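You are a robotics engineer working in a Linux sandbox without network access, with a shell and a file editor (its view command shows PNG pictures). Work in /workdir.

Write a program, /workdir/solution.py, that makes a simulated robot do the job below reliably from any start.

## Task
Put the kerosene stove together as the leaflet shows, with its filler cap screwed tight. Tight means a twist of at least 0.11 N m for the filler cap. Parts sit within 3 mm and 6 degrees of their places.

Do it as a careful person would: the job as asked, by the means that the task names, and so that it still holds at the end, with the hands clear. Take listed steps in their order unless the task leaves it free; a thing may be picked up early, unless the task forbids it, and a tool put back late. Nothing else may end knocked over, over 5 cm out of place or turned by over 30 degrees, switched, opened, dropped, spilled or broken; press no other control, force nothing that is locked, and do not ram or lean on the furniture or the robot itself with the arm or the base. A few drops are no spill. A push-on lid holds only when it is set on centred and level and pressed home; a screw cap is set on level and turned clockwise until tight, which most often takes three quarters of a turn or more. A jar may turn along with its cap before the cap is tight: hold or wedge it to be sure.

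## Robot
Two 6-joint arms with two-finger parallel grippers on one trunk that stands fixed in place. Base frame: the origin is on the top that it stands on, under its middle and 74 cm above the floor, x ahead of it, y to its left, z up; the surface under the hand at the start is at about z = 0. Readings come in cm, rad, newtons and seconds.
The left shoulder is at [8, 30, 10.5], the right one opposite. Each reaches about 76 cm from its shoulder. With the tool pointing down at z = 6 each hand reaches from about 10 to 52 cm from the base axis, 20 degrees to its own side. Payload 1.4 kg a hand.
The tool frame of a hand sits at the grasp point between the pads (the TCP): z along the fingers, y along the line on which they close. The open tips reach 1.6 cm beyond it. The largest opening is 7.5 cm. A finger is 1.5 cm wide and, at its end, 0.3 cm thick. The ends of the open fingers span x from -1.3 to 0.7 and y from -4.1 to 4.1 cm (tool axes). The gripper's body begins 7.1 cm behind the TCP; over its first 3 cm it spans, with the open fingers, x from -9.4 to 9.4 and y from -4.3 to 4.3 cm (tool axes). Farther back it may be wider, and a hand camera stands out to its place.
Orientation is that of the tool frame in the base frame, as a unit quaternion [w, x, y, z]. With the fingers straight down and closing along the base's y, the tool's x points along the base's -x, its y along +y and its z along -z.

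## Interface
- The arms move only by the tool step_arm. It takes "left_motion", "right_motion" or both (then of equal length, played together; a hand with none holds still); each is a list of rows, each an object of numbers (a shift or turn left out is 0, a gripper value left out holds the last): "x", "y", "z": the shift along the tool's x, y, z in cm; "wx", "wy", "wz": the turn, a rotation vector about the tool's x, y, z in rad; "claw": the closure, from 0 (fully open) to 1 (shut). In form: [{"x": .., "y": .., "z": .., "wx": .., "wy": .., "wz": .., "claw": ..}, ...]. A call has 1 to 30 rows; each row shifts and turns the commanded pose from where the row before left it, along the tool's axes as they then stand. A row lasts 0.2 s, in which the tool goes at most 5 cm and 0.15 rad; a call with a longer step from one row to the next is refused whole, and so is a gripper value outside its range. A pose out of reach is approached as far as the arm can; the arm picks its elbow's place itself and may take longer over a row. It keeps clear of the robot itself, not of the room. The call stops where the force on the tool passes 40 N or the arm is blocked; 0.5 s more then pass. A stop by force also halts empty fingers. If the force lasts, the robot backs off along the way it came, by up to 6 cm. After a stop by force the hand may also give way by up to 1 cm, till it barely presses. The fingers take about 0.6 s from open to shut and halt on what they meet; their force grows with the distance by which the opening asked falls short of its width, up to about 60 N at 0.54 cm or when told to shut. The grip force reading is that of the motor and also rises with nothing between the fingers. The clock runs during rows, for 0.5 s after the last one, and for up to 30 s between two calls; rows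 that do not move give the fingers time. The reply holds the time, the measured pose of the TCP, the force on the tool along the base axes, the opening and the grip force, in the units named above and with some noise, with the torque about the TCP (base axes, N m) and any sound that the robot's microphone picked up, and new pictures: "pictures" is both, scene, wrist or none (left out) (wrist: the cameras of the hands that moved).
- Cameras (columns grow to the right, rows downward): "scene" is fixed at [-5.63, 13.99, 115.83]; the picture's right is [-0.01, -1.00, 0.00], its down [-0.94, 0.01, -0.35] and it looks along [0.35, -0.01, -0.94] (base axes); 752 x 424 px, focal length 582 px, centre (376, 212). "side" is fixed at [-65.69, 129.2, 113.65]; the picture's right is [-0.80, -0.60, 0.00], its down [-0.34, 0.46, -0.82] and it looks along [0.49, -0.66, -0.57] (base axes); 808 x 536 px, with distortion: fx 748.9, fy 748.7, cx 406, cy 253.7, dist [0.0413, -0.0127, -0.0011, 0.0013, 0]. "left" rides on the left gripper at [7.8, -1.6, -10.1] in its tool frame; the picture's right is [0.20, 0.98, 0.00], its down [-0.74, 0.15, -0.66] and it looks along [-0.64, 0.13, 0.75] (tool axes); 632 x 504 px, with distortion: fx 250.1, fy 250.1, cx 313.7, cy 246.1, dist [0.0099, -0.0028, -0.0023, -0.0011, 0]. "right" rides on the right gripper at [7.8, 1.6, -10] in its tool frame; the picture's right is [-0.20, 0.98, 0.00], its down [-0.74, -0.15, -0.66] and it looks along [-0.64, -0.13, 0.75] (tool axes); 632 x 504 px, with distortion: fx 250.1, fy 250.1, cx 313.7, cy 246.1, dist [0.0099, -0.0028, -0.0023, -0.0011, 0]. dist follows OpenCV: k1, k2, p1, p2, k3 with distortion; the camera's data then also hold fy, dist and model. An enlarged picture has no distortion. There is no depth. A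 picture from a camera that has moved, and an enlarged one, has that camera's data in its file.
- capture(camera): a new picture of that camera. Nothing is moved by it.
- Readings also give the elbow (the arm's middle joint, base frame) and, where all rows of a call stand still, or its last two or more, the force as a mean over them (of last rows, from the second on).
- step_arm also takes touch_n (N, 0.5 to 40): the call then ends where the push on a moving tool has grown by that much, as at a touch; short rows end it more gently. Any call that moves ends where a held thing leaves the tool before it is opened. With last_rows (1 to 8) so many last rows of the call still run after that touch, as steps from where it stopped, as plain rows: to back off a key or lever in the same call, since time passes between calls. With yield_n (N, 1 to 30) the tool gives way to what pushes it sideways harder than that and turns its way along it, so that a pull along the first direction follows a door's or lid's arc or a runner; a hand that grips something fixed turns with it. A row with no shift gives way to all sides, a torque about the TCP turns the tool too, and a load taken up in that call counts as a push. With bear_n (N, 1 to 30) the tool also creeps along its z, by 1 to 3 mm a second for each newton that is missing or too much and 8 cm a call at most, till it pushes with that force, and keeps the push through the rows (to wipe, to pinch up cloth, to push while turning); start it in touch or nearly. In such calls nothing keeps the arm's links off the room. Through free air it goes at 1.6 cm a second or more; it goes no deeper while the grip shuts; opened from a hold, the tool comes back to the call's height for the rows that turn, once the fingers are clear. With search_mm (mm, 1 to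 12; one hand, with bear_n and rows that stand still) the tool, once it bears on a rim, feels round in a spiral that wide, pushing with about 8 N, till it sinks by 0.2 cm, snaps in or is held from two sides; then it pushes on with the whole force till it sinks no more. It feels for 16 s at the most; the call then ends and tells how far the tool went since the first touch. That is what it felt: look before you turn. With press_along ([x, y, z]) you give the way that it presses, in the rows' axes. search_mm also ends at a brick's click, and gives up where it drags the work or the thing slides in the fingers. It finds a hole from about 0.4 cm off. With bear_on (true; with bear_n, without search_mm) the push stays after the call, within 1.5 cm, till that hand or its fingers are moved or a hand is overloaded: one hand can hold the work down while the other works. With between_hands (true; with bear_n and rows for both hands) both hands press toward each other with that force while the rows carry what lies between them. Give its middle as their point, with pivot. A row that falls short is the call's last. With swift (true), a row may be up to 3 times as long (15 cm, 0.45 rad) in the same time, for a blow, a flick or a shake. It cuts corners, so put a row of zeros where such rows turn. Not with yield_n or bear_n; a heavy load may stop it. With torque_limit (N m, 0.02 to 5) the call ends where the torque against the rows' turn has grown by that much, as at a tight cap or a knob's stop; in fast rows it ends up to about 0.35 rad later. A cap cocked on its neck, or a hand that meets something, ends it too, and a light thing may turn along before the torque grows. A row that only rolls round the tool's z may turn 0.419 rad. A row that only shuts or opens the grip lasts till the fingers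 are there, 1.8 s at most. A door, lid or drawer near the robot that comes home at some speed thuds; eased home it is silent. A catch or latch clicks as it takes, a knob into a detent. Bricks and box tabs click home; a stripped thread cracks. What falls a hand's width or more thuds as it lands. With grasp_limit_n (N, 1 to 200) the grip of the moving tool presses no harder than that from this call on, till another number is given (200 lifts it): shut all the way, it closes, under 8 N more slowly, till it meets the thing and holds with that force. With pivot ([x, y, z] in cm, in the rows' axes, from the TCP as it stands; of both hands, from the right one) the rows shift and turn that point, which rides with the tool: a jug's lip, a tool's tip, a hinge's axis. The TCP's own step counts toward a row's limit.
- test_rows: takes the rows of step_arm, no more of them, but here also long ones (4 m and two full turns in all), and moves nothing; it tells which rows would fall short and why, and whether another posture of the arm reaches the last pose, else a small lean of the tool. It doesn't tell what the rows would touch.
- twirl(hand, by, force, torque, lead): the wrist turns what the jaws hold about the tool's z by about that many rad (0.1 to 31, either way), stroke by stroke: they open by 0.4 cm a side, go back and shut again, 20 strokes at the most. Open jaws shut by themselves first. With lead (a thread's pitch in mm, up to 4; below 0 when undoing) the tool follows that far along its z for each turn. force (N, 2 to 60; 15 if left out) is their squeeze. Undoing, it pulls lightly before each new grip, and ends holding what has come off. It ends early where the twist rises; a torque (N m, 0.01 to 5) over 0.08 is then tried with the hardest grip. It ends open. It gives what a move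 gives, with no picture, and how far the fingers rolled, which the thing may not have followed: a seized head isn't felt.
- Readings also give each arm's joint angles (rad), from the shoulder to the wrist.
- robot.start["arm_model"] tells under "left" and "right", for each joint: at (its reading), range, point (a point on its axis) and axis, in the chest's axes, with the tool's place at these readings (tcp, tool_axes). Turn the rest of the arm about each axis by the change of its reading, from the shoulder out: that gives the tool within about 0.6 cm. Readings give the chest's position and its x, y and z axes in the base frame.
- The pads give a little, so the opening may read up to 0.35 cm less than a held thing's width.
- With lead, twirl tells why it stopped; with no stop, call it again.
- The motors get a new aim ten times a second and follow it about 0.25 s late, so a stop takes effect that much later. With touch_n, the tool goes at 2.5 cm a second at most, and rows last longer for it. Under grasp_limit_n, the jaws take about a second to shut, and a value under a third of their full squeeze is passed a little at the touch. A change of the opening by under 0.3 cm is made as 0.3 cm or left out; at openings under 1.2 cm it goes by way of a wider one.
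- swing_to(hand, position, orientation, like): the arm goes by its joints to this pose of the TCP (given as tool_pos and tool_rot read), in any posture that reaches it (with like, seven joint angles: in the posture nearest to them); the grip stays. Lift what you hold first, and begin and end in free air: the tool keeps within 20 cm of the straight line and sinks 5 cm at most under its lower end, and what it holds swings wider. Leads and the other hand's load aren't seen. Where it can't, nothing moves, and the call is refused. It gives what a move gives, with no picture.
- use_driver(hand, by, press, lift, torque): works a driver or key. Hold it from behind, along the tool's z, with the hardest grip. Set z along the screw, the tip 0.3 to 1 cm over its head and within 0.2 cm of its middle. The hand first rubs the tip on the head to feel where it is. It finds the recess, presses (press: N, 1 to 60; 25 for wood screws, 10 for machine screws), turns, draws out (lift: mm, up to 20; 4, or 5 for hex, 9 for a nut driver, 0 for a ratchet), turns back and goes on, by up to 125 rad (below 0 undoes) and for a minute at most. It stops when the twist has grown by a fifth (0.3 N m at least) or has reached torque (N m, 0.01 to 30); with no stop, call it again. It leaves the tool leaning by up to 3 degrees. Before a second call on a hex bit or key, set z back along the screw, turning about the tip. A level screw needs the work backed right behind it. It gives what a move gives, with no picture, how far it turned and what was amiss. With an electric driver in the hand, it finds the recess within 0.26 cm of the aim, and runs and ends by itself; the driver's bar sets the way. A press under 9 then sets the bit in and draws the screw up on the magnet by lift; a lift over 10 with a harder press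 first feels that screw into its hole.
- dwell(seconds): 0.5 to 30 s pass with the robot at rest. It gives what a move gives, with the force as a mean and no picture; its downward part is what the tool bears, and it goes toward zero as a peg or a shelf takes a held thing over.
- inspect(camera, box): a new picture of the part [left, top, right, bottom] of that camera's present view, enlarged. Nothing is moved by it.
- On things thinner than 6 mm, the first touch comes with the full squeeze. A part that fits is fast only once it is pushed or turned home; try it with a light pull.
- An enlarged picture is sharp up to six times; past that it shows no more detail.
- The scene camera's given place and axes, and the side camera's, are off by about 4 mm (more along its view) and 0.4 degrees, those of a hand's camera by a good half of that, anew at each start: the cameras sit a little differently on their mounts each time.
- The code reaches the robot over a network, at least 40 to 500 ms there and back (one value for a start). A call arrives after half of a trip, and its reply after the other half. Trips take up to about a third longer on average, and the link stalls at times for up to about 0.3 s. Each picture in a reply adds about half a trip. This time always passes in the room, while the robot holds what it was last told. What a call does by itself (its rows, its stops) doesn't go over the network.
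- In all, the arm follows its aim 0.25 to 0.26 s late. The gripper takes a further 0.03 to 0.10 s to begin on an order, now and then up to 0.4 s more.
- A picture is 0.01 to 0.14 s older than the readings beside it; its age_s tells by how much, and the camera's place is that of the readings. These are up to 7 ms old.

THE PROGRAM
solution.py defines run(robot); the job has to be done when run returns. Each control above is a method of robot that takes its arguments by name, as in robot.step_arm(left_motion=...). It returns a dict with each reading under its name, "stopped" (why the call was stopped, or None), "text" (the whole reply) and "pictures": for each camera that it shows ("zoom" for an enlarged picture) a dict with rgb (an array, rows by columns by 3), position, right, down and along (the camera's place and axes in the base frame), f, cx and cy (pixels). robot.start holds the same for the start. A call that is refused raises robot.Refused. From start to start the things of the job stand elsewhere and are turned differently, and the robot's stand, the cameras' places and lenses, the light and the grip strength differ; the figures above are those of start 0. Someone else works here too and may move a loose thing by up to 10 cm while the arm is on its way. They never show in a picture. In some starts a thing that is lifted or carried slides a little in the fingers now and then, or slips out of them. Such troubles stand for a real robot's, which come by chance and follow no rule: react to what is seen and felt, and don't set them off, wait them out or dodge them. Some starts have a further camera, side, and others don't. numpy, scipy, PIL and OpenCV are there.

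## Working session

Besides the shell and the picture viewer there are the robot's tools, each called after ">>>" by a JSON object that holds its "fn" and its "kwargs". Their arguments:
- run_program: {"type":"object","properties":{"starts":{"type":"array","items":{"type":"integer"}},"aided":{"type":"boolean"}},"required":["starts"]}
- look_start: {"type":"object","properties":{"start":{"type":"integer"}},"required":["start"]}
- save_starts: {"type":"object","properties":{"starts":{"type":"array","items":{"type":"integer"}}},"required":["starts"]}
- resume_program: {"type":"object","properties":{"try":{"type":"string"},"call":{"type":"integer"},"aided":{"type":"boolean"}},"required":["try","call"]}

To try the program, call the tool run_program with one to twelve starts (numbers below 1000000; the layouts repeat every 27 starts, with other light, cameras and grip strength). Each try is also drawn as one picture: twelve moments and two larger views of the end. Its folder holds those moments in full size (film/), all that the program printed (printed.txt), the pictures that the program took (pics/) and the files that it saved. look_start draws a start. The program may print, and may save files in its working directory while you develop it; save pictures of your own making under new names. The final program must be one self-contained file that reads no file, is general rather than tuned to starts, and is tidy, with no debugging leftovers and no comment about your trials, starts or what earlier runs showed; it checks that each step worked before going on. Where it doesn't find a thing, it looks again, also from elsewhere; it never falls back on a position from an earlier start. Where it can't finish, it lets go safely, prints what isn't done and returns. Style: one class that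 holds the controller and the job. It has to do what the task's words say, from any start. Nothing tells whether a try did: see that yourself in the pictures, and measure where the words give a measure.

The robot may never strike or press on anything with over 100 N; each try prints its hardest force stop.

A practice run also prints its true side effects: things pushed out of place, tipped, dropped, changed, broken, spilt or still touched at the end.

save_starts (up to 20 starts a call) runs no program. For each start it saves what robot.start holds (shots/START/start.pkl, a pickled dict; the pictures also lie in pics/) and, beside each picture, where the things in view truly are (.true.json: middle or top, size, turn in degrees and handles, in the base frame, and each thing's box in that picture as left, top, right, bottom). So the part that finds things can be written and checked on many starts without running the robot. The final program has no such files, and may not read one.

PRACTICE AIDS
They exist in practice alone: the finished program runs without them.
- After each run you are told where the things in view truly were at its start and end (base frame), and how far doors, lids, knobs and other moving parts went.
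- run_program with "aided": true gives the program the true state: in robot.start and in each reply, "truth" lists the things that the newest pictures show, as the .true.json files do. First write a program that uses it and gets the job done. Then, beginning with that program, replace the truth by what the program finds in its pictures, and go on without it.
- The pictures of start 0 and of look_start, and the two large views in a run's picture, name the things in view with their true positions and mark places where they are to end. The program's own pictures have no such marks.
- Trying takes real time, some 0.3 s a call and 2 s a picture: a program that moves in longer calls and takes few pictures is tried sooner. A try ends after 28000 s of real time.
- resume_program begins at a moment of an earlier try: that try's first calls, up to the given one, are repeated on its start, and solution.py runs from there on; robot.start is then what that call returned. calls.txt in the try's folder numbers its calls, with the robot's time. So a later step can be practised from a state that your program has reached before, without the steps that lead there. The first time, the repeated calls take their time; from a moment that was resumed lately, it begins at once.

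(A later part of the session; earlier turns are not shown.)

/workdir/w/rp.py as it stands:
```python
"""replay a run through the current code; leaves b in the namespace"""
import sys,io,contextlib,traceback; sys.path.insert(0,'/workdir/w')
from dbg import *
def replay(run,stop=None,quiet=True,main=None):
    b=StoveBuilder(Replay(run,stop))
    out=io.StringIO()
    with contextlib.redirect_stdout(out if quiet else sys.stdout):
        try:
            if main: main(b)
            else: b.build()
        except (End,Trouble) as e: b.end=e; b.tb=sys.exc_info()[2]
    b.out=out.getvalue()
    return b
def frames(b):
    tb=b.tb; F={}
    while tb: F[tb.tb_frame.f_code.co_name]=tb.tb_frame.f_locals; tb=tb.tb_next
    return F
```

```bash
cd /workdir/w; cat src/b_est.py
```

```text
# How each kind is sought: the levels of its outline, the angle over which that repeats, the room it needs.
SOUGHT = {"tank": ((6.07, 8.7), 0, 10), "plate": ((2.1, 0.5), 0, 8), "drum": ((7.8,), 0, 6.5),
          "wide sleeve": ((9.8,), 0, 4.5), "narrow sleeve": ((11.4,), 0, 2.2), "spreader": ((1.3,), 0, 2.5),
          "wick rack": ((2.4, 7.04), np.pi, 3), "leg rack": ((3.4, 14.27), np.pi, 2), "cap": ((1.46,), 0, 1),
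          "support": ((3.3,), np.pi, 0.8)}
ON_TABLE = (0.002, 0.002, 0.03, 0.4, 0.4, 0.02)
# Growing doubts about a thing that was jogged, and about one that slid in the fingers.
JOGGED = np.array([[0] * 6, [0.02, 0.02, 0.03, 0.25, 0.25, 0.2], [0.06, 0.06, 0.1, 0.8, 0.8, 0.4]])
SLID = np.array([[0] * 6, [0.01, 0.08, 0.01, 0.3, 0.03, 0.3], [0.03, 0.25, 0.03, 0.8, 0.05, 0.8]])
MODEL_NOISE = np.diag([0.002] * 3 + [0.015] * 3) ** 2
TILTS = (-0.15, 0.05, 0.2, 0.35, 0.5, 0.65, 0.85)
# Usual value and doubt of the joints' offsets, scale errors, play and sag.
ARM_ERRORS = np.array([(0, 0.015)] * 3 + [(0, 0.045)] * 3
                      + [(scale, 0.006) for scale in (-0.002, 0.005, -0.004, -0.001, -0.007, 0)]
                      + [(0.0022, 0.001)] + [(0.001, 0.001)] * 5 + [(0.003, 0.005), (0.01, 0.007), (0.004, 0.01)])
MID_POSTURE = np.array([0, 0.4, 1.5, 1.0, 0, 0])
ARM_DRIFT = np.array([0.0015, 0.0015, 0.0015, 0.0025, 0.0025, 0.003])


def make_grips(kind, tips, width, opening, offsets=(0.0,), yaws=range(0, 360, 15), tilts=TILTS, cost=0.0, askew=0.0):
    """Ways to take a standing thing: the fingertips' height, the width held and the opening before.

    The fingers close on a line at an offset from the thing's axis.  Each grip can be had at several yaws.
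    A small thing may be taken askew by some angle, as the fingers turn it while they close.
    """
    wall, yaws, balls, grips = width < 1, np.radians(yaws), hand_balls(opening), []
    for offset, tilt in product(offsets, tilts):
        pad = shift(0, offset, tips + 0.9 * np.cos(tilt) + 0.7 * abs(np.sin(tilt)))
        pose = pad @ turn(1, np.pi - tilt) @ shift(0.5 * wall, 0, -0.7)
        angles = np.array(list(product((0, -askew, askew) if askew else (0,), repeat=2)))
        skews = inverse(pose) @ turn(2, angles[:, 0]) @ pose @ shift(z=0.7) @ turn(0, angles[:, 1]) @ shift(z=-0.7)
        gaps = np.array([[(distance_to(SHAPES[kind], apply(turn(2, yaw) @ pose @ skew, balls[:, :3])) - balls[:, 3]).min()
                          for yaw in yaws] for skew in skews])
        if gaps.max() > 0.1:
            costs = np.where(gaps > 0.1, cost + abs(tilt - 0.2) + 7 * abs(angles).sum(1)[:, None], np.inf)
            grips.append(Record(pose=pose, yaws=yaws, skews=skews, costs=costs, tilt=tilt, wall=wall, width=width,
                                opening=opening, release=min(1.1 * width + 0.9, FULL_OPENING)))
    return grips


GRIPS = {
    "cap": make_grips("cap", 0.3, 3.1, 5.0, tilts=(0, 0.15, 0.3, 0.45, 0.6)),
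    "wick tube": make_grips("wick tube", 3.9, 1.2, 2.6),
    "drum": make_grips("drum", 5.8, 0.3, 2.4, (7.66, -7.66)),
    "wide sleeve": make_grips("wide sleeve", 8.0, 0.3, 2.2, (5.78, -5.78)),
    "narrow sleeve": make_grips("narrow sleeve", 9.4, 5.64, 7.4)
    + make_grips("narrow sleeve", 9.9, 0.3, 2.0, (2.67, -2.67), cost=2),
    "spreader": make_grips("spreader", 1.6, 1.58, 3.4),
    "leg": make_grips("leg", 10.6, 1.4, 3.0) + make_grips("leg", 7.5, 1.4, 3.0) + make_grips("leg", 11.8, 1.4, 3.0, tilts=(0.42, 0.58), cost=1),
    "plate": make_grips("plate", 0.12, 5.95, 7.5, (9.52,), (60, 180, 300))
    + make_grips("plate", 0.12, 5.95, 7.5, (-9.52,), (0, 120, 240))
    + make_grips("plate", 0.65, 0.3, 2.4, (12.35, -12.35), cost=4),
    "support": make_grips("support", 1.5, 1.12, 3.2, yaws=(0, 180), askew=0.25)
    + make_grips("support", 2.2, 1.12, 3.2, yaws=(0, 180), tilts=(-0.5, -0.35, -0.15), cost=1, askew=0.28)
    + make_grips("support", 2.0, 4.3, 6.2, yaws=(90, 270), tilts=(-0.5, -0.35) + TILTS, cost=1.5, askew=0.28),
}
# The turns after which a thing that is not round fits its place again.
SYMMETRY = {"plate": 2 * np.pi / 3, "support": np.pi}


class Trouble(Exception):
    """A step that did not work."""


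class Stopped(Trouble):
    """A move that the robot ended early."""


class StoveBuilder:
    """Finds the parts, plans the grips and carries out the leaflet's steps."""

    def __init__(self, robot):
        self.robot = robot
        self.reply = robot.start
        self.state, self.spread = np.zeros(0), np.zeros((0, 0))
        self.things = []
        self.table = None
        self.scene = self.new_thing("camera", None, camera_pose(robot.start["pictures"]["scene"]),
                                    (0.007, 0.007, 0.007, 0.4, 0.4, 0.9))
        self.trunk = self.new_thing("trunk", None, np.eye(4), np.zeros(6))
        self.arms = [self.new_arm(side) for side in SHOULDER]
        self.leaflet, self.tank, self.plate, self.drum, self.wide, self.narrow, self.spreader, self.cap = (
            self.new_thing(kind) for kind in
            ("leaflet", "tank", "plate", "drum", "wide sleeve", "narrow sleeve", "spreader", "cap"))
        self.wick_rack, self.leg_rack = self.new_thing("wick rack"), self.new_thing("leg rack")
        self.wicks = [self.new_thing("wick tube", self.wick_rack, shift(*at, RACK_FLOOR), (0.02, 0.02, 0, 0.04, 0.04, 0.02))
                      for at in WICK_RACK_HOLES]
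        self.legs = [self.new_thing("leg", self.leg_rack, shift(*at, RACK_FLOOR), (0.015, 0.015, 0, 0.04, 0.04, 0.02))
                     for at in LEG_RACK_HOLES]
        self.supports = [self.new_thing("support") for _ in SLOTS]
        self.wall = self.new_thing("wall", self.leaflet, np.eye(4))
        self.steps = self.leaflet_steps()

    # ------------------------------------------------------------ what is where

    def new_block(self, doubts):
        """Adds unknowns with these standard deviations to the filter."""
        block_ = slice(len(self.state), len(self.state) + len(doubts))
        self.state = np.pad(self.state, (0, len(doubts)))
        self.spread = np.pad(self.spread, (0, len(doubts)))
        self.spread[block_, block_] = np.diag(np.square(doubts))
        return block_

    def new_thing(self, kind, parent=None, base=None, doubts=np.zeros(6)):
        thing = Record(kind=kind, shape=SHAPES.get(kind), parent=parent, base=base, block=self.new_block(doubts),
                       arm=None, seat=None, number=len(self.things))
        self.things.append(thing)
        return thing

    def new_arm(self, side):
        """An arm's unknowns: its joints' errors, the place of its foot and that of its camera."""
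        joints = read_joints(self.reply, side)
        arm = Record(side=side, stand=shift(*SHOULDER[side]), joints=joints, way=joints[None], play=np.zeros(6),
                     command=joints, in_step=False, bias=np.zeros(6), droop=np.zeros(6), friction=np.ones(6),
                     opening=self.reply[side + "_grip_width"], held=None, grip=None, shunned=[],
                     errors=self.new_block(ARM_ERRORS[:, 1]), drift=self.new_block(ARM_DRIFT))
        self.state[arm.errors] = ARM_ERRORS[:, 0]
        arm.foot = self.new_thing("foot", None, arm.stand, (0.006, 0.008, 0.001, 2, 2, 2))
        arm.hand = self.new_thing("hand", arm.foot, np.eye(4))
        arm.hand.arm = arm
        arm.body = self.new_thing("arm", None, np.eye(4))
        arm.body.shape = arm_shape(arm.stand, joints)
        mount = inverse(read_tool(self.reply, side)) @ camera_pose(self.reply["pictures"][side])
        arm.camera = self.new_thing("camera", arm.hand, mount, (0.003, 0.003, 0.003, 0.15, 0.15, 0.3))
        self.measure(arm.hand, tool_pose(arm.stand, joints), (1, 1, 1, 0.25, 0.25, 0.25))
        return arm

    def measure(self, thing, pose, doubts):
        """Takes in that a thing is at a pose, within doubts in the thing's axes."""
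        now, slopes = self.frame(thing)
        slopes = adjoint(inverse(now)) @ slopes
        gain = np.linalg.solve(slopes @ self.spread @ slopes.T + np.diag(np.square(doubts)), slopes @ self.spread).T
        self.state += gain @ to_step(inverse(now) @ pose)
        self.spread -= gain @ slopes @ self.spread

    def put(self, thing, parent, base, doubts=np.zeros(6)):
        """Starts a thing's estimate anew, at a pose in the axes of its parent."""
        thing.parent, thing.base = parent, base
        self.state[thing.block] = self.spread[thing.block] = self.spread[:, thing.block] = 0
        self.spread[thing.block, thing.block] = self.doubt(thing, doubts)

    def doubt(self, thing, doubts):
        """Covariance of a thing's pose from doubts in its own axes or, if it is held, in the tool's."""
        carry = adjoint(inverse(thing.base)) if thing.parent is not None and thing.parent.arm else np.eye(6)
        return carry @ np.diag(np.square(doubts)) @ carry.T

    def loosen(self, thing, doubts):
        self.spread[thing.block, thing.block] += self.doubt(thing, doubts)

    def joint_errors(self, arm, joints, play):
        """Matrix that gives, from the filter's state, what the true joints differ from their readings."""
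        errors = np.zeros((6, len(self.state)))
        errors[:, arm.drift] = np.eye(6)
        errors[:, arm.errors] = np.c_[np.eye(6), np.diag(joints - MID_POSTURE), np.diag(play),
                                      np.eye(6)[:, 1:4] * gravity_load(joints)]
        return errors

    def true_joints(self, arm):
        return arm.joints + self.joint_errors(arm, arm.joints, arm.play) @ self.state

    def frame(self, thing):
        """A thing's pose, and the small step in base axes that each unknown gives it."""
        if thing is None:
            return np.eye(4), np.zeros((6, len(self.state)))
        pose, slopes = self.frame(thing.parent)
        if thing.arm:
            arm, joints = thing.arm, self.true_joints(thing.arm)
            return tool_pose(pose, joints), slopes + joint_screws(pose, joints) @ self.joint_errors(arm, arm.joints, arm.play)
        pose = pose @ thing.base @ to_pose(self.state[thing.block])
        slopes[:, thing.block] += adjoint(pose)
        return pose, slopes

    def pose(self, thing, within=None):
        """A thing's pose in base axes or in those of another thing."""
        if within is not None:
            return inverse(self.pose(within)) @ self.pose(thing)
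        if thing is None:
            return np.eye(4)
        if thing.arm:
            return tool_pose(self.pose(thing.parent), self.true_joints(thing.arm))
        return self.pose(thing.parent) @ thing.base @ to_pose(self.state[thing.block])

    def known(self, thing):
        return thing is None or (thing.base is not None and self.known(thing.parent))

    def solid_things(self):
        return [thing for thing in self.things if thing.shape and self.known(thing)]

    def family(self, thing):
        """The thing and all that stands in it."""
        return [thing] + [member for child in self.things if child.parent is thing for member in self.family(child)]

    def relative(self, view, thing):
        """A thing's pose in a view's camera axes, and how the unknowns move it in its own axes."""
        (camera, camera_slopes), (pose, slopes) = self.frame(view.camera), self.frame(thing)
        return inverse(camera) @ pose, adjoint(inverse(pose)) @ (slopes - camera_slopes)

    def edges_in_view(self, view, thing, whole=False):
        """Edge points of a thing or of its whole family that nothing hides, in the thing's axes.

        Also gives their share of the points that the thing does not hide itself.
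        """
        camera, own = self.pose(view.camera), inverse(self.pose(thing))
        eye, points, tangents = camera[:3, 3], [], []
        for member in self.family(thing) if whole else [thing]:
            pose = self.pose(member)
            on_edge, along = outline(member.shape, apply(inverse(pose), eye))
            points.append(apply(pose, on_edge))
            tangents.append(along @ pose[:3, :3].T)
        points, tangents = np.vstack(points), np.vstack(tangents)
        ahead = apply(inverse(camera), points)
        facing = ~hidden_by(thing.shape, apply(own, points), apply(own, eye))
        keep = facing & in_picture(view, project(view, ahead)) & (ahead[:, 2] > 2)
        for other in self.solid_things():
            if keep.any() and other is not thing and not (other.kind == "arm" and view.camera is not self.scene):
                local = inverse(self.pose(other))
                keep[keep] = ~hidden_by(other.shape, apply(local, points[keep]), apply(local, eye))
        return apply(own, points[keep]), tangents[keep] @ own[:3, :3].T, keep.sum() / max(facing.sum(), 1)

    def match(self, view, thing, whole=False, extra=np.zeros(6)):
        """Fits a thing to a view without changing the estimate; extra is further doubt about its pose."""
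        points, tangents, shown = self.edges_in_view(view, thing, whole)
        if len(points) < 12:
            return Record(share=0.0, surprise=0.0, shown=0.0)
        pose, slopes = self.relative(view, thing)
        spread = slopes @ self.spread @ slopes.T + MODEL_NOISE + self.doubt(thing, extra)
        fit = match_outline(view, pose, spread, points, tangents)
        fit.pose, fit.extra, fit.shown = pose @ to_pose(fit.step), extra, shown
        return fit

    def accept(self, view, thing, fit):
        """Takes a fit into the filter."""
        self.loosen(thing, fit.extra)
        before = self.state.copy()
        for _ in range(3):
            pose, slopes = self.relative(view, thing)
            spread = slopes @ self.spread @ slopes.T + MODEL_NOISE
            step = to_step(inverse(pose) @ fit.pose) + slopes @ (self.state - before)
            self.state = before + self.spread @ slopes.T @ np.linalg.solve(spread, step)
        gain = self.spread @ slopes.T
        self.spread = self.spread - gain @ np.linalg.solve(np.eye(6) + fit.information @ spread, fit.information) @ gain.T
        self.spread = (self.spread + self.spread.T) / 2

    def see(self, view, thing, least=0.4, shown=0.0, whole=False, extras=JOGGED[:1]):
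        """Whether the thing shows where it is expected, within one of the extra doubts; if so, the estimate is improved."""
        best = Record(merit=-1.0)
        for rank, extra in enumerate(extras):
            fit = self.match(view, thing, whole, extra)
            fit.merit = fit.share - 0.08 * rank - 0.006 * max(fit.surprise - 20, 0) if fit.shown > shown else 0.0
            fit.rank = rank
            best = max(best, fit, key=lambda one: one.merit)
            if best.merit > 0.72:
                break
        if best.shown > shown: self.note("  see", thing.kind, best.merit > least, f"share {best.share:.2f} shown {best.shown:.2f} sur {best.surprise:.0f} rank {best.rank}", best.step * 10)
        if best.merit > least:
            self.accept(view, thing, best)
        return best.merit > least

    def note(self, *words):
        print(f"[{self.robot.n if hasattr(type(self.robot), '_put') else ''}]", *[np.round(w, 2) if isinstance(w, (np.ndarray, float)) else w for w in words], flush=True)

    def hand_view(self, arm, point=None, zoom=2.0):
        """A picture from a hand's camera; enlarged around a point in base axes, if one is given."""
        if point is None:
            picture = self.robot.capture(camera=arm.side)["pictures"][arm.side]
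        else:
            whole = make_view(self.robot.start["pictures"][arm.side], arm.camera)
            size = np.array(whole.rgb.shape[1::-1])
            middle = project(whole, apply(inverse(self.pose(arm.camera)), point))
            low = np.clip(middle - size / zoom / 2, 0, size - size / zoom).astype(int)
            box = [*low.tolist(), *(low + size / zoom).astype(int).tolist()]
            picture = self.robot.inspect(camera=arm.side, box=box)["pictures"]["zoom"]
        view = make_view(picture, arm.camera)
        view.blocked = finger_mask(view, self.pose(arm.hand, arm.camera), arm.opening)
        return view

    def see_fingers(self, view, arm):
        """The fingers' outline tells how the camera sits on the hand."""
        shape = finger_shape(arm.opening)
        pose, slopes = self.relative(view, arm.hand)
        fit = match_outline(view, pose, slopes @ self.spread @ slopes.T + MODEL_NOISE, shape.points, shape.tangents)
        self.note("fingers", fit.share, fit.surprise, fit.step * 10)
        if fit.share > 0.6:
            fit.pose, fit.extra, fit.information = pose @ to_pose(fit.step), np.zeros(6), 0.2 * fit.information
            self.accept(view, arm.hand, fit)

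    def unsure(self, view, thing):
        """How far off a thing may be, as seen from a camera."""
        slopes = self.relative(view, thing)[1][3:]
        return np.sqrt(np.trace(slopes @ self.spread @ slopes.T))

    def near(self, view, reach):
        """The things that stand on the table within reach of a camera, the largest first."""
        eye = self.pose(view.camera)[:3, 3]
        return sorted((thing for thing in self.solid_things() if thing.kind in SOUGHT and thing.parent is None
                       and length(self.pose(thing)[:3, 3] - eye) < reach + thing.shape.radius), key=lambda one: -one.shape.radius)

    def see_around(self, view, unsure=0.15):
        """Improves the estimates of the things on the table near the camera that are not known well; gives those seen."""
        return [thing for thing in self.near(view, 42) if self.unsure(view, thing) > unsure
                and self.see(view, thing, 0.55, shown=0.2 if thing is self.tank else 0.5, whole=True)]

    def has_gone(self, view, thing):
        """Whether a view that should show a thing well does not show it."""
        fit = self.match(view, thing, True, JOGGED[1])
        self.note("  check", thing.kind, fit.share, fit.shown, fit.surprise)
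        return fit.shown > 0.3 and fit.share < 0.3

    # ------------------------------------------------------------ finding things

    def scene_view(self):
        """The scene camera's picture, pieced together from enlarged parts."""
        picture = self.robot.capture(camera="scene")["pictures"]["scene"]
        height, width = picture["rgb"].shape[:2]
        view = make_view(picture, self.scene)
        view.rgb, view.dist = np.zeros((3 * height, 3 * width, 3), np.uint8), None
        view.focal, view.centre = 3 * view.focal, 3 * view.centre + 1
        for column, row in product(range(3), repeat=2):
            left, top = int(column * 0.33 * width), int(row * 0.33 * height)
            box = [left, top, left + int(0.34 * width), top + int(0.34 * height)]
            tile = make_view(self.robot.inspect(camera="scene", box=box)["pictures"]["zoom"], self.scene)
            scale = view.focal / tile.focal
            cv2.warpAffine(tile.rgb, np.c_[np.diag(scale), view.centre - scale * tile.centre], view.rgb.shape[1::-1],
                           view.rgb, cv2.INTER_LINEAR, cv2.BORDER_TRANSPARENT)
        return view

    def learn_table(self, view):
        """Notes the colour and extent of the table, and where the leaflet stands."""
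        rgb = edge_map(view, self.pose(view.camera), 0)[1].astype(np.float32) + 4
        middle = rgb[np.ix_(abs(MAP_Y) < 40, abs(MAP_X - 30) < 25)].reshape(-1, 3)
        tint = np.log(cv2.blur(rgb, (3, 3)) / np.median(middle[middle[:, 0] > middle[:, 1]], 0))
        wooden = (tint.max(-1) - tint.min(-1) < 0.28) & (tint.mean(-1) > -1)
        wooden = cv2.morphologyEx(wooden.astype(np.uint8), cv2.MORPH_OPEN, np.ones((7, 7), np.uint8))
        _, labels, sizes, _ = cv2.connectedComponentsWithStats(wooden)
        largest = np.argwhere(labels == 1 + sizes[1:, cv2.CC_STAT_AREA].argmax())[:, ::-1]
        self.table = np.zeros_like(wooden)
        cv2.fillConvexPoly(self.table, cv2.boxPoints(cv2.minAreaRect(largest.astype(np.int32))).astype(np.int32), 1)
        self.find_leaflet(view, np.clip(tint[..., 2], 0, 0.7) * (tint[..., 0] > -0.25) * self.table)

    def find_leaflet(self, view, paper):
        """The leaflet's foot is a straight border between paper and wood, with wood at both ends."""
        coarse = cv2.resize(paper, None, fx=0.5, fy=0.5, interpolation=cv2.INTER_AREA)
        found = []
        for yaw in np.radians(np.arange(-90, 90, 3)):
            kernel = np.zeros((113, 113), np.float32)
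            for weight, x0, x1, y0, y1 in ((3, 0.3, 2.5, -20.7, 20.7), (-2, -2.5, -0.3, -20.7, 20.7),
                                           (-1, 0, 2, 21.5, 25), (-1, 0, 2, -25, -21.5)):
                spots = apply(turn(2, yaw), [(x0, y0, 0), (x1, y0, 0), (x1, y1, 0), (x0, y1, 0)])[:, :2] / MAP_STEP / 2 + 56
                strip = cv2.fillConvexPoly(np.zeros_like(kernel), np.round(spots * 8).astype(np.int32), 1, shift=3)
                kernel += weight * strip / strip.sum()
            merit = cv2.filter2D(coarse, -1, kernel, borderType=cv2.BORDER_CONSTANT)
            row, column = np.unravel_index(merit.argmax(), merit.shape)
            found.append((merit.max(), planar(MAP_X[2 * column], MAP_Y[2 * row], yaw)))
        poses = [pose for _, pose in sorted(found, key=lambda one: -one[0])[:8]]
        self.choose(view, self.leaflet, poses, (0, 0, 0.02, 0.5, 0.8, 0), 0)

    def free_room(self, ignored=()):
        """Map of the distance from each place well within the table to the nearest known thing."""
        free = np.ones_like(self.table)
        for other in self.solid_things():
            if other not in ignored and other.kind != "arm" and other.parent is None:
                for piece in other.shape.pieces:
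                    paint(free, apply(self.pose(other), piece), 0)
        within = cv2.distanceTransform(self.table, cv2.DIST_L2, 3) * MAP_STEP > 4
        return cv2.distanceTransform(free, cv2.DIST_L2, 3) * MAP_STEP * within

    def proposals(self, view, thing):
        """Likely poses of a thing that stands on the table."""
        levels, period, room = SOUGHT[thing.kind]
        self.put(thing, None, np.eye(4))
        members = [(member.shape, self.pose(member)) for member in self.family(thing)]
        thing.base = None
        points = np.vstack([apply(pose, shape.points) for shape, pose in members])
        tangents = np.vstack([shape.tangents @ pose[:3, :3].T for shape, pose in members])
        layers = []
        for level in levels:
            chosen = np.flatnonzero((abs(points[:, 2] - level) < 0.06) & (abs(tangents[:, 2]) < 0.1))
            chosen = chosen[::len(chosen) // 80 + 1]
            if len(chosen):
                field, rgb = edge_map(view, self.pose(view.camera), level)
                layers.append((field, points[chosen], tangents[chosen]))
        best, yaws = np.zeros((2,) + self.table.shape, np.float32)
        for yaw in np.arange(0, period or 0.001, 0.45 / thing.shape.radius):
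            merit = sum(level_merit(*layer, yaw) for layer in layers) / len(layers)
            yaws[merit > best] = yaw
            best = np.maximum(best, merit)
        if thing.kind == "support":
            red = cv2.blur(rgb[..., 0].astype(np.float32), (3, 3)) + 1
            best *= 1 - red / cv2.morphologyEx(red, cv2.MORPH_CLOSE, np.ones((17, 17), np.uint8))
        return peaks(best * (self.free_room() > room), yaws, 12)

    def best_turn(self, view, thing, pose):
        """The turn of a round thing at which its holes and sockets lie on edges."""
        seen = inverse(self.pose(view.camera)) @ pose
        shape = thing.shape
        low = np.maximum(project(view, apply(seen, shape.hull)).min(0) - 10, 0).astype(int)
        high = (project(view, apply(seen, shape.hull)).max(0) + 10).astype(int)
        field = cv2.GaussianBlur(edge_field(*gradients(view.rgb[low[1]:high[1], low[0]:high[0]])), (0, 0), 1)

        def merit(yaw):
            pixels, normals, _ = edge_geometry(view, seen @ turn(2, yaw), shape.points[::2], shape.tangents[::2])
            return (pick_pixels(field, (pixels - low)[None])[0] * doubled(normals)).sum()

        return pose @ turn(2, max(np.radians(np.arange(-180, 180, 1.5)), key=merit))

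    def choose(self, view, thing, poses, doubts, least):
        """Takes the one of these poses that fits the view best, if it fits well enough."""
        best = Record(share=-1.0)
        for pose in poses:
            self.put(thing, None, pose, doubts)
            fit = self.match(view, thing, whole=True)
            fit.base, fit.share = pose, fit.share * min(1, 2.5 * fit.shown)
            best = max(best, fit, key=lambda one: one.share)
            if best.share > 0.75 or (best.share > 0.5 and best.share > 2 * fit.share):
                break
        if best.share <= least:
            thing.base = None
            return False
        self.put(thing, None, best.base, doubts)
        self.accept(view, thing, best)
        return True

    def find(self, view, thing):
        """Seeks a thing anywhere on the table."""
        poses = self.proposals(view, thing)
        if thing in (self.tank, self.plate):
            poses = (self.best_turn(view, thing, pose) for pose in poses[:3])
        return self.choose(view, thing, poses, ON_TABLE, 0.33 if thing.shape.radius > 5 else 0.5)
```

```bash
cd /workdir/w; cat src/c_motion.py src/d_plan.py
```

```text
    # ------------------------------------------------------------ moving

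    def order(self, control, **arguments):
        """Calls a control that moves the robot and takes in the readings."""
        try:
            self.reply = getattr(self.robot, control)(**arguments)
        except self.robot.Refused as refusal:
            raise Trouble(f"a move was refused: {refusal}") from None
        for arm in self.arms:
            joints = np.round(read_joints(self.reply, arm.side) / ENCODER_STEP) * ENCODER_STEP
            steps = np.diff(np.vstack([arm.joints, arm.way + joints - arm.way[-1]]), axis=0)
            for step in steps:
                arm.play = np.clip(arm.play - step / JOINT_PLAY, -1, 1)
            travel = abs(steps).sum(0)
            kept = np.exp(-travel - 0.3 * travel.max())
            self.state[arm.drift] *= kept
            self.spread[arm.drift] *= kept[:, None]
            self.spread[:, arm.drift] *= kept
            self.spread[arm.drift, arm.drift] += np.diag(ARM_DRIFT ** 2 * (1 - kept ** 2) + (travel > 0) * ENCODER_STEP ** 2 / 12)
            arm.joints, arm.way, arm.opening = joints, joints[None], self.reply[arm.side + "_grip_width"]
            arm.body.shape = arm_shape(arm.stand, joints)
        stopped = self.reply["stopped"] or ("out of reach" in self.reply["text"] and "out of reach")
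        if stopped:
            for arm in self.arms:
                arm.command, arm.in_step = arm.joints, False
            raise Stopped(stopped)

    def swing(self, arm, joints):
        """Goes to a posture by an absolute order, after which the commanded pose is known."""
        pose = tool_pose(arm.stand, joints)
        self.order("swing_to", hand=arm.side, position=pose[:3, 3].tolist(), like=self.reply[arm.side + "_joint angles"],
                   orientation=np.roll(Rotation.from_matrix(pose[:3, :3]).as_quat(), 1).tolist())
        arm.command, arm.in_step = joints, True

    def droop(self, arm, joints):
        """How far the soft joints give way under the weight of the held part."""
        middle = tool_pose(arm.stand, joints) @ self.pose(arm.held, arm.hand) @ shift(z=0.4 * arm.held.shape.height)
        rising = (adjoint(shift(*-middle[:3, 3])) @ joint_screws(arm.stand, joints))[5]
        return JOINT_GIVE * WEIGHTS[arm.held.kind] * rising

    def move(self, arm, stretches, pace=0.85, opening=None, free=True, bearing=True, **options):
        """Follows lists of postures, given as joint readings, and slows down at the end of each list.

        Each command leads its joint by what friction holds it back and, if the hand bears a part, by its droop.
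        Moves in free air improve that lead.
        """
        way = arm.joints[None]
        for postures in stretches:
            way = np.vstack([way, paced(arm.stand, np.vstack([way[-1], postures]), pace)[1:]])
        steps, lag = np.diff(way, axis=0), arm.friction * joint_lag(way[-1])
        lead = np.clip(arm.command - arm.joints - arm.bias - arm.droop, -1.2 * lag, 1.2 * lag)
        span = abs(steps).sum(0)
        arm.bias = arm.bias * np.exp(-0.3 * span.max())
        rows = []
        for step, joints in zip(steps, way[1:]):
            lead = lead + np.minimum(abs(step) / 0.001, 1) * (np.sign(step) * lag - lead)
            arm.droop = self.droop(arm, joints) if arm.held and bearing else np.zeros(6)
            command = joints + arm.bias + lead + arm.droop
            rows += rows_between(tool_pose(arm.stand, arm.command), tool_pose(arm.stand, command))
            arm.command = command
        if opening is not None:
            rows[0]["claw"] = 1 - opening / FULL_OPENING
        parts = np.array_split(rows, (len(rows) + 29) // 30)
        for part, stretch in zip(parts, np.array_split(np.vstack([way, way[-1]]), len(parts))):
            arm.way = stretch
            self.order("step_arm", **{arm.side + "_motion": list(part)}, **options)
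        miss = way[-1] - arm.joints
        if free and abs(miss).max() > 0.06:
            arm.in_step = False
            raise Trouble(f"the {arm.side} arm fell short")
        if free:
            miss = np.clip(miss, -0.015, 0.015) * (span > 0.002)
            arm.bias = np.clip(arm.bias + 0.5 * miss, -0.035, 0.035)
            arm.friction = np.clip(arm.friction + 0.15 * miss * np.sign(lead) / lag, 0.4, 2)

    def unfold(self, arm):
        """From the starting posture up, back and aside, clear of the scene camera's view."""
        tucked = np.r_[arm.joints[0], TUCKED[1:]]
        self.move(arm, [[arm.joints + (0, -0.3, -0.1, 0, 0, 0), tucked, np.r_[PARKED[arm.side][0], TUCKED[1:]]]], free=False)
        self.swing(arm, PARKED[arm.side])

    def posture(self, arm, tools):
        """The true joint angles for true tool poses."""
        return solve_joints(self.pose(arm.foot), tools)

    def offsets(self, arm):
        """Roughly, what the true joints differ from their readings."""
        return self.joint_errors(arm, MID_POSTURE, np.zeros(6)) @ self.state

    def readings_for(self, arm, postures):
        """The joint readings at which the arm, going by these true postures, has them."""
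        if np.isnan(postures).any():
            raise Trouble(f"a place is out of the {arm.side} arm's reach")
        play, last, offsets, readings = arm.play, self.true_joints(arm), self.offsets(arm), []
        for joints in postures:
            play = np.where(abs(joints - last) > 2e-4, np.sign(last - joints), play)
            readings.append(joints - self.joint_errors(arm, joints - offsets, play) @ self.state)
            last = joints
        return np.clip(readings, JOINT_LOW + 0.02, JOINT_HIGH - 0.02)

    def travel(self, arm, goal, opening=None):
        """Goes to a true posture by a free way, and meanwhile sets the opening."""
        if not arm.in_step:
            with suppress(Trouble):
                self.swing(arm, arm.joints + arm.bias + arm.droop)
        stops = self.route(arm, goal, max(arm.opening, opening or 0))
        self.move(arm, self.readings_for(arm, stops)[:, None], opening=opening)

    def park(self, arm):
        if not self.is_parked(arm):
            self.travel(arm, PARKED[arm.side] + self.offsets(arm))

    def glide(self, arm, goals, pace=0.4, **options):
        """Takes the hand along straight lines to these true poses."""
        start, postures = self.pose(arm.hand), []
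        for goal in goals:
            step = to_step(inverse(start) @ goal)
            count = int(length(step[3:]) + 10 * length(step[:3])) + 1
            postures += [self.posture(arm, start @ to_pose(step * (k + 1) / count)) for k in range(count)]
            start = goal
        self.move(arm, [self.readings_for(arm, postures)], pace, **options)

    def lift(self, arm, height):
        self.glide(arm, [shift(z=height) @ self.pose(arm.hand)], free=False)

    def miss(self, thing, goal):
        """The turn and shift, in base axes, that would bring a thing to a goal pose."""
        pose = self.pose(thing)
        return np.r_[to_step(goal @ inverse(pose))[:3], goal[:3, 3] - pose[:3, 3]]

    def nudge(self, arm, thing, goal, slack, **options):
        """A small move of the hand or what it holds.  A joint that moves stops a little amiss, so few are used."""
        joints = self.true_joints(arm)
        slopes = adjoint(shift(*-self.pose(thing)[:3, 3])) @ joint_screws(self.pose(arm.foot), joints) / np.array(slack)[:, None]
        wanted = self.miss(thing, goal) / slack
        best = np.inf, None
        for used in list(product((0, 1), repeat=6))[1:]:
            part = slopes * used
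            change = np.linalg.solve(part.T @ part + np.eye(6) * 300, part.T @ wanted)
            cost = ((wanted - part @ change) ** 2).sum() + ((part * JOINT_SCATTER) ** 2).sum() + 300 * change @ change
            best = min(best, (cost, change), key=lambda one: one[0])
        self.move(arm, [self.readings_for(arm, [joints + best[1]])], 0.3, **options)

    def settle(self, arm, thing, goal, slack):
        """Nudges the hand or what it holds until it is at a goal pose within the slack."""
        for _ in range(6):
            self.note("  miss", self.miss(thing, goal) * 10)
            if abs(self.miss(thing, goal) / slack).max() < 1:
                return
            self.nudge(arm, thing, goal, slack)

    def set_fingers(self, arm, opening):
        self.order("step_arm", **{arm.side + "_motion": [{"claw": 1 - min(opening / FULL_OPENING, 1)}]})

    # ------------------------------------------------------------ planning

    def clearance(self, balls, ignored=()):
        """For each row of balls, how far it keeps from the table and from the things on it; 3 at most."""
        flat = balls.reshape(-1, 4)
        gaps = np.minimum(flat[:, 2] - flat[:, 3] + 0.2, 3)
        for thing in self.solid_things():
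            if thing not in ignored:
                pose = self.pose(thing)
                hull = apply(pose, thing.shape.hull)
                near = np.flatnonzero(flat[:, 2] - flat[:, 3] < hull[:, 2].max() + 3)
                for axis in (0, 1):
                    beyond = abs(flat[near, axis] - (hull[:, axis].max() + hull[:, axis].min()) / 2) - flat[near, 3]
                    near = near[beyond < np.ptp(hull[:, axis]) / 2 + 3]
                if len(near):
                    distance = distance_to(thing.shape, apply(inverse(pose), flat[near, :3]))
                    gaps[near] = np.minimum(gaps[near], distance - flat[near, 3])
        return gaps.reshape(balls.shape[:-1]).min(-1)

    def gaps(self, arm, postures, in_hand, ignored):
        """For each true posture, how far an arm and what is in its hand keep from everything."""
        return np.minimum(self.clearance(arm_balls(self.pose(arm.foot), postures, in_hand), ignored),
                          body_gap(arm.stand, postures - self.offsets(arm), in_hand) - 0.7)

    def free_height(self, thing, pose):
        """How far a thing has to be lifted from a pose to be clear of all around it and free to go sideways."""
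        ignored, balls = self.family(thing) + [arm.body for arm in self.arms], shape_balls(thing.shape, 2.0)
        aside = np.array([np.eye(4)] + [shift(*polar(far, k * np.pi / 2)) for far in (1.7, 3.4) for k in range(4)])
        for height in np.arange(1.5, 16, 1.0):
            gaps = self.clearance(moved_balls(aside @ shift(z=height) @ pose, balls), ignored)
            if gaps[0] > 1.25 and gaps[1:].reshape(2, 4).min(0).max() > 0.9:
                break
        return height

    def strain(self, arm, tools, heights, opening, ignored=()):
        """How awkward each tool pose is, also when raised by these heights; infinite where it cannot be had."""
        joints = np.array([self.posture(arm, shift(z=height) @ tools) for height in heights])
        room = joint_room(joints - self.offsets(arm)).min(0)
        fit = np.flatnonzero(room > 0.025)
        costs = np.full(len(tools), np.inf)
        if len(fit):
            joints = joints[:, fit]
            reach = wrist_reach(joints).min(0)
            gap = self.gaps(arm, joints, hand_balls(opening), [*ignored] + [other.body for other in self.arms]).min(0)
            cost = (0.04 / room[fit] + 0.6 * joints[0, :, 4] ** 2 + 0.3 / (joints[0, :, 2] - 0.3)
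                    + 4 / np.maximum(reach - 4, 1) + 0.02 * reach + 2.5 * np.exp(-np.maximum(gap, 0) / 0.3)
                    + 8 * ((room[fit] < 0.06) | (gap < 0.08) | (reach < 7)))
            cost += sum(3 * np.exp(-length(joints[0] - shunned) ** 2 / 0.3) for shunned in arm.shunned)
            costs[fit] = np.where((gap > -0.15) & (reach > 6), cost, np.inf)
        return costs

    def blindness(self, arm, tools, point, ignored):
        """For each tool pose, whether something hides a point from the hand's camera."""
        eyes = apply(tools, self.pose(arm.camera, arm.hand)[None, :3, 3])[:, 0]
        hidden = np.zeros(len(tools), bool)
        for thing in self.solid_things():
            if thing not in ignored and thing.kind != "arm" and length(self.pose(thing)[:2, 3] - point[:2]) < 25:
                local = inverse(self.pose(thing))
                hidden |= hidden_by(thing.shape, apply(local, np.tile(point, (len(tools), 1))), apply(local, eyes))
        return hidden

    def taking(self, arm, thing, pose, grips):
        """For each grip, the cost of taking a thing from a pose, by the grip's skews and yaws."""
        lift = self.free_height(thing, pose)
        costs = []
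        for grip in grips:
            tools = (pose @ turn(2, grip.yaws) @ grip.pose @ grip.skews[:, None]).reshape(-1, 4, 4)
            heights = 0, lift / 2, max(lift, self.rise(thing, grip))
            costs.append(self.strain(arm, tools, heights, grip.opening, [thing]).reshape(grip.costs.shape) + grip.costs)
        return costs

    def setting(self, arm, thing, seat, grips):
        """For each grip, the cost of setting a thing into a seat at each of the grip's yaws."""
        pose = self.pose(seat.parent) @ seat.pose
        lift = self.free_height(thing, pose)
        mouth = apply(pose, (0, 0, seat.depth + 0.3))
        costs = []
        for grip in grips:
            tools = pose @ turn(2, grip.yaws) @ grip.pose
            cost = self.strain(arm, tools, (0, lift / 2, max(lift, self.rise(thing, grip))), grip.release, [thing])
            if thing.shape.radius < 2.5 and np.isfinite(cost).any():
                cost += 2 * self.blindness(arm, shift(z=seat.depth) @ tools, mouth, [thing])
            if thing is self.cap and seat.parent:
                stroke = np.cumprod([np.roll(cost, k) < 8 for k in range(1, 9)], 0).sum(0)
                cost += np.where(stroke > 1, 8 / np.maximum(stroke, 1) + 2 * grip.tilt, np.inf)
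            costs.append(cost)
        return costs

    def rise(self, thing, grip):
        """How far the hand has to be raised from a grip for the fingers to be well above the thing."""
        return thing.shape.height - grip.pose[2, 3] + 3.5

    def starts(self, things, pose=None):
        """The ways to get hold of one of the things, where it is or at the given pose."""
        for arm in self.arms:
            if arm.held and pose is None:
                yaws = np.arange(0, 6.28, SYMMETRY.get(arm.held.kind, np.radians(15)))
                grip = Record(**{**vars(arm.grip), "pose": self.pose(arm.hand, arm.held), "yaws": yaws})
                return [Record(arm=arm, thing=arm.held, grips=[grip], costs=[np.where(yaws > 0, np.inf, 0)[None]])]
        starts = [Record(arm=arm, thing=thing, grips=GRIPS[thing.kind]) for arm, thing in product(self.arms, things)]
        for start in starts:
            start.costs = self.taking(start.arm, start.thing, self.pose(start.thing) if pose is None else pose, start.grips)
        return [start for start in starts if min(costs.min() for costs in start.costs) < np.inf]

    def pairing(self, start, seat, known):
        """The easiest way from a start to a seat; the costs of setting are kept in known."""
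        arm, thing, best = start.arm, start.thing, Record(cost=np.inf)
        if (arm, seat, start.grips[0]) not in known:
            known[arm, seat, start.grips[0]] = self.setting(arm, thing, seat, start.grips)
        for grip, picks, places in zip(start.grips, start.costs, known[arm, seat, start.grips[0]]):
            turns = grip.yaws - grip.yaws[:, None]
            costs = picks[..., None] + places + 0.7 * self.is_parked(arm)
            if thing.kind in SYMMETRY:
                costs[:, np.cos(2 * np.pi * turns / SYMMETRY[thing.kind]) < 0.999] = np.inf
            skew, i, j = np.unravel_index(costs.argmin(), costs.shape)
            if costs.min() < best.cost:
                best = Record(cost=costs.min(), arm=arm, thing=thing, seat=seat, grip=grip, skew=grip.skews[skew],
                              hold=turn(2, grip.yaws[i]) @ grip.pose, target=seat.pose @ turn(2, turns[i, j]))
        return best

    def easiest(self, starts, seats, known):
        return min([Record(cost=np.inf)] + [self.pairing(start, seat, known) for start, seat in product(starts, seats)],
                   key=lambda job: job.cost)

    def spots(self, thing):
        """Seats where a thing can be put down for a new grip, the most promising first: its rack, then the free table."""
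        for parts, rack, holes in ((self.wicks, self.wick_rack, WICK_RACK_HOLES), (self.legs, self.leg_rack, LEG_RACK_HOLES)):
            for hole in holes if thing in parts and self.known(rack) else ():
                if all(length(self.pose(part, rack)[:2, 3] - hole) > 1 for part in self.family(rack)[1:]):
                    yield Record(parent=rack, pose=shift(*hole, RACK_FLOOR), depth=rack.shape.height - RACK_FLOOR)
        room = self.free_room(self.family(thing))[::10, ::10] - thing.shape.radius
        places = np.dstack(np.meshgrid(MAP_X[::10], MAP_Y[::10]))[room > 2]
        reaches = np.array([abs(length(places - arm.stand[:2, 3]) - 30) for arm in self.arms])
        awkward = 0.5 * reaches.max(0) + 0.5 * reaches.min(0) - np.minimum(room[room > 2], 7)
        for _ in range(min(len(places), 30)):
            place = places[awkward.argmin()]
            awkward += 8 * np.exp(-length(places - place) ** 2 / 40)
            for yaw in np.arange(0, SYMMETRY.get(thing.kind, 0.1) - 0.01, np.pi / 3):
                yield Record(parent=None, pose=planar(*place, yaw), depth=0.0)

    def plan(self, things, seats):
        """The next job that brings one of the things to one of the seats, or else to a spot on the way there.

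        Things and seats are paired so that all goes easily, and the seats at the far side are filled first.
        """
        def rank(job):
            foot, middle = job.arm.stand[:2, 3], self.pose(job.seat.parent)
            depth = length((middle @ job.seat.pose)[:2, 3] - foot) - length(middle[:2, 3] - foot)
            return job.cost - 0.15 * depth + 0.06 * length(self.pose(job.thing)[:2, 3] - foot)

        starts, known = self.starts(things), {}
        jobs = [[self.easiest([start for start in starts if start.thing is thing], [seat], known) for seat in seats]
                for thing in things]
        pairs = zip(*linear_sum_assignment([[min(job.cost, 20) for job in row] for row in jobs]))
        direct = [jobs[i][j] for i, j in pairs if jobs[i][j].cost < np.inf]
        best = min(direct, key=rank) if direct else Record(cost=np.inf)
        if best.cost < 10:
            return best
        for count, spot in enumerate(self.spots(things[0])):
            job = self.easiest(starts, [spot], known)
            if job.cost < best.cost:
                job.cost += self.easiest(self.starts([job.thing], self.pose(spot.parent) @ spot.pose), seats, known).cost
                job.cost += 4 if spot.parent is None else 2
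                best = min(best, job, key=lambda one: one.cost)
            if count > 8 and best.cost < np.inf:
                break
        if best.cost < np.inf:
            return best
        raise Trouble(f"no way to take the {things[0].kind} to its place")

    def is_parked(self, arm):
        return abs(arm.joints - PARKED[arm.side]).max() < 0.1

    def route(self, arm, goal, opening):
        """Postures, as true joint angles, by which the arm gets to a goal posture without touching anything."""
        if np.isnan(goal).any():
            raise Trouble(f"a place is out of the {arm.side} arm's reach")
        stand, ends = self.pose(arm.foot), np.array([self.true_joints(arm), goal])
        in_hand, ignored, random = hand_balls(opening), [arm.body], np.random.default_rng(len(arm.shunned))
        if arm.held:
            in_hand = np.vstack([in_hand, moved_balls(self.pose(arm.held, arm.hand), shape_balls(arm.held.shape))])
            ignored.append(arm.held)
        end_gaps = self.gaps(arm, ends, in_hand, ignored)

        def is_clear(postures, margin):
            away = length(tool_pose(stand, postures)[:, None, :3, 3] - tool_pose(stand, ends)[:, :3, 3])
            needed = np.minimum((end_gaps - 0.3 + margin * away / 18).min(1), margin)
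            return (self.gaps(arm, postures, in_hand, ignored) > needed) & (wrist_reach(postures) > 5)

        def escape(posture):
            """Short steps up and out of a tight place."""
            for stride in np.geomspace(0.035, 0.15, 12):
                tried = np.clip(posture + random.normal(0, stride, (40, 6)), JOINT_LOW + 0.1, JOINT_HIGH - 0.1)
                merit = (np.minimum(self.gaps(arm, tried, in_hand, ignored), 2) + 0.3 * tool_pose(stand, tried)[:, 2, 3]
                         + 0.5 * np.minimum(wrist_reach(tried), 9))
                posture = tried[merit.argmax()]
                yield posture

        usual = [raised(stand, end, height) for end in ends for height in (2, 4, 7, 11, 15, 20, 26)]
        usual += [np.r_[end[0], TUCKED[1:4], other[4:]] for end in ends for other in ends]
        between = ends[0] + random.random((60, 1)) * (ends[1] - ends[0]) + random.normal(0, 0.3, (60, 6))
        more = np.clip(between - (0, 0.3, 0.2, 0, 0, 0), JOINT_LOW + 0.12, JOINT_HIGH - 0.12)
        for margin in (1.8, 1.8, 1.3, 0.9):
            way = shortest_way(np.vstack([ends, usual, more]), lambda postures: is_clear(postures, margin))
            if way is not None:
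                return way
            more = [*escape(ends[0]), *escape(ends[1])]
        raise Trouble(f"no free way for the {arm.side} arm")
```

```bash
cd /workdir/w; cat seg.sh; cat t43.py; cat jb.py | head -50; python3 jb.py 014 support | head -60
```

```text
seg () 
{ 
    awk -v a=$2 -v b=$3 '{n=substr($1,2)+0} n>=a&&n<=b' ../runs/$1/log.txt | sed 's/  */ /g' | cut -c1-150
}
"""t43 RUN:n:kind ... overlay of the last see() of kind at call n: prior (red) and accepted (green)"""
from rp import *
import stove
ims=[]
for a in sys.argv[2:]:
    run,n,kind=a.split(':'); n=int(n); got=[]
    orig=StoveBuilder.see
    def see(b,view,thing,*x,**k):
        if b.robot.n==n and thing.kind.startswith(kind):
            P=b.edges_in_view(view,thing)[0]; u0=project(view,apply(b.pose(thing,view.camera),P))
            r=orig(b,view,thing,*x,**k); u1=project(view,apply(b.pose(thing,view.camera),P)); got.append((view,u0,u1)); return r
        return orig(b,view,thing,*x,**k)
    StoveBuilder.see=see; b=replay(run,n+1); StoveBuilder.see=orig
    view,u0,u1=got[0]; U=np.vstack([u0,u1]); c=(U.min(0)+U.max(0))/2; h=max(np.ptp(U,axis=0).max()/2+25,40); k=250/h
    M=np.array([[k,0,250-k*c[0]],[0,k,250-k*c[1]]]); im=cv2.warpAffine(np.ascontiguousarray(view.rgb[...,::-1]),M,(500,500),flags=cv2.INTER_CUBIC)
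    im=(255*(im/255)**.7).astype(np.uint8)
    for u,col in((u0,(0,0,255)),(u1,(0,255,0))):
        for p in (u-c)*k+250: cv2.circle(im,(int(p[0]*8),int(p[1]*8)),7,col,-1,cv2.LINE_AA,3)
    ims.append(im)
mont(ims,int(sys.argv[1]),'/tmp/m.png',labels=[a[4:] for a in sys.argv[2:]])
"""job table: jb.py RUN [kinds]"""
import re,sys,glob,collections,numpy as np
np.set_printoptions(precision=2,suppress=True,linewidth=200)
def jobs(prefix):
    out=[]
    for f in sorted(glob.glob(f'/workdir/runs/{prefix}_start*/log.txt'),key=lambda f:int(f.split('start')[1].split('/')[0])):
        s=f.split('start')[1].split('/')[0]; cur=None
        for l in open(f):
            m=re.search(r'\[(\d+)\] ===== (.*?) (left|right) (\S+) tilt (\S+) w (\S+)',l)
            if m: cur=dict(s=s,n=m[1],kind=m[2],side=m[3][0],tilt=m[5],w=m[6],dips=[],miss=0,held=[],stage='take',relay='RELAY' in l,stove=[],trouble=''); out.append(cur)
            if cur is None: continue
            num=lambda: np.array(re.findall(r'\[([^\]]*)\]',l)[1].split(),float)
            if '] lifted' in l: cur['stage']='held'
            if '] dip' in l: cur['dips'].append(num()[5])
            if ']   miss' in l: cur['miss']+=1
            if '] down' in l: cur['down']=num(); cur['stage']='down'
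            m=re.search(r'\[(\d+)\]   see (.*?) (True|False) share (\S+) shown (\S+) sur (\S+) rank (\d)',l)
            if m and cur['stage']=='held' and m[2]==cur['kind'] and not any(h[0]==m[1] for h in cur['held']): cur['held'].append((m[1],float(m[4]),int(m[7]),num()))
            elif m and cur['stage']=='held' and m[3]=='True': cur['stove'].append(m[2])
            if '] seated' in l: cur['seated']=num(); cur['felt']=l.split('felt')[1].strip()
            if 'TROUBLE' in l: cur['trouble']=l.split('TROUBLE')[1].strip()[-22:]; cur=None
    return out
if __name__=='__main__':
    J=jobs(sys.argv[1])
    for k in dict.fromkeys(j['kind'] for j in J):
        rs=[j for j in J if j['kind']==k]
        first=[j for j in rs if j['dips'] and not j['relay']]
        print(k,len(rs),'first dip ok',sum(len(j['dips'])==1 and not j['trouble'] for j in first),'/',len(first),'nudges',round(np.mean([j['miss'] for j in first]),1))
        if k.split()[0] not in sys.argv[2:]: continue
        for r in rs:
            big=[h for h in r['held'] if h[2]>0]
            if big or len(r['dips'])>1 or r['trouble'] or 'all' in sys.argv:
                print('  ',r['s'],r['n'],r['side'],r['tilt'],r['w'],'R'*r['relay'],'held',[(h[1],h[2],*np.round(h[3][[0,1,3,4,5]],1).tolist()) if h[2] else h[1] for h in r['held'][:2]],'dips',np.round(r['dips']).astype(int).tolist(),'down',np.round(r.get('down',np.zeros(6))[5],1),r['trouble'])
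cap 13 first dip ok 12 / 12 nudges 15.5
wick tube 109 first dip ok 67 / 101 nudges 8.9
drum 14 first dip ok 10 / 12 nudges 8.3
wide sleeve 18 first dip ok 10 / 10 nudges 5.0
narrow sleeve 14 first dip ok 9 / 12 nudges 11.9
spreader 11 first dip ok 9 / 9 nudges 4.8
leg 37 first dip ok 23 / 24 nudges 5.9
plate 8 first dip ok 5 / 6 nudges 3.8
support 32 first dip ok 6 / 28 nudges 17.9
   4 453 l 0.65 1.12  held [0.67, (0.81, 1, 0.1, -0.2, -2.3, -0.3, 2.0)] dips [-10, -10, -11, -5] down -2.9 
   5 392 r 0.65 1.12  held [0.71, 0.78] dips [-9, -9, -3] down -4.0 s not sit in its place
   5 440 r 0.85 4.3  held [0.77, 0.59] dips [-9, -9, -9, -9, -11, -9] down 0.0 support does not go in
   5 514 r 0.85 1.12  held [0.75, (0.68, 1, 0.3, 0.6, -4.9, 1.2, -6.6)] dips [-9, -8, -2] down 0.7 
   5 547 r 0.85 1.12  held [0.79, 0.74] dips [-8, -10, -10, -9, -9, -11] down 0.0 support does not go in
   5 615 r 0.85 1.12  held [] dips [-9, -10, -9, -10, -9, -10] down 0.0 support does not go in
   5 665 r 0.85 1.12  held [] dips [-6, -8, -8, -8, -8, -11] down 0.0 support does not go in
   5 713 r 0.85 1.12  held [] dips [-8, -9, -8, -8, -9, -8] down 0.0 support does not go in
   13 536 l 0.85 4.3  held [] dips [] down 0.0 s now the measured one
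   13 560 r 0.85 1.12  held [(0.81, 1, 0.1, -0.1, 1.3, 0.4, 3.7), 0.88] dips [-9, -8, -9, -1] down 0.0 
   14 461 l 0.65 4.3  held [0.75, 0.92] dips [-10, -10, -10, -10, -10, -10] down 0.0 support does not go in
   14 522 l 0.65 4.3  held [] dips [-10, -10, -9, -10, -10, -10] down 0.0 support does not go in
   14 571 l 0.65 4.3  held [] dips [-9, -10, -10, -10, -10, -10] down 0.0 support does not go in
   14 620 l 0.65 4.3  held [] dips [-10, -10, -9, -3] down -1.1 
   14 666 r 0.85 4.3  held [0.81, 0.83] dips [-9, -9, -2] down 0.3 
   16 418 l 0.85 1.12  held [(0.88, 1, -0.0, 0.4, -2.0, -0.2, -2.5), (0.83, 1, 0.0, 0.3, -1.6, -0.1, -4.2)] dips [-7, -8, -9, -6, -9, -6] down 0.0 support does not go in
   16 479 l 0.85 1.12  held [] dips [-6, -8, -8, -8, -8, -9] down 0.0 support does not go in
   16 526 l 0.85 1.12  held [] dips [-9, -3] down -2.4 
   16 544 l 0.65 1.12  held [0.59, (0.69, 1, 0.0, 0.4, -6.0, -0.6, 0.7)] dips [-11, -11, -10, -11, -11, -11] down 0.0 support does not go in
   16 610 l 0.65 1.12  held [] dips [-11, -10, -10, -9, -7, -4] down -4.0 
   16 652 l 0.35 1.12 R held [] dips [] down 0.0 out of reach
   26 601 l 0.85 1.12  held [(0.81, 1, -0.0, 0.3, 3.3, -0.3, -2.2), 0.79] dips [-1] down -0.0 
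   26 622 l 0.5 1.12  held [0.64, 0.7] dips [-10, -10, -9, -10, -9, -10] down 0.0 support does not go in
   26 679 l 0.5 1.12  held [] dips [-10, -10, -10, -10, -10, -10] down 0.0 support does not go in
   26 724 l 0.5 1.12  held [] dips [-12, -12, -11, -11, -11, -12] down 0.0 support does not go in
   26 781 l 0.5 1.12 R held [] dips [-6] down -3.5 s not sit in its place
```

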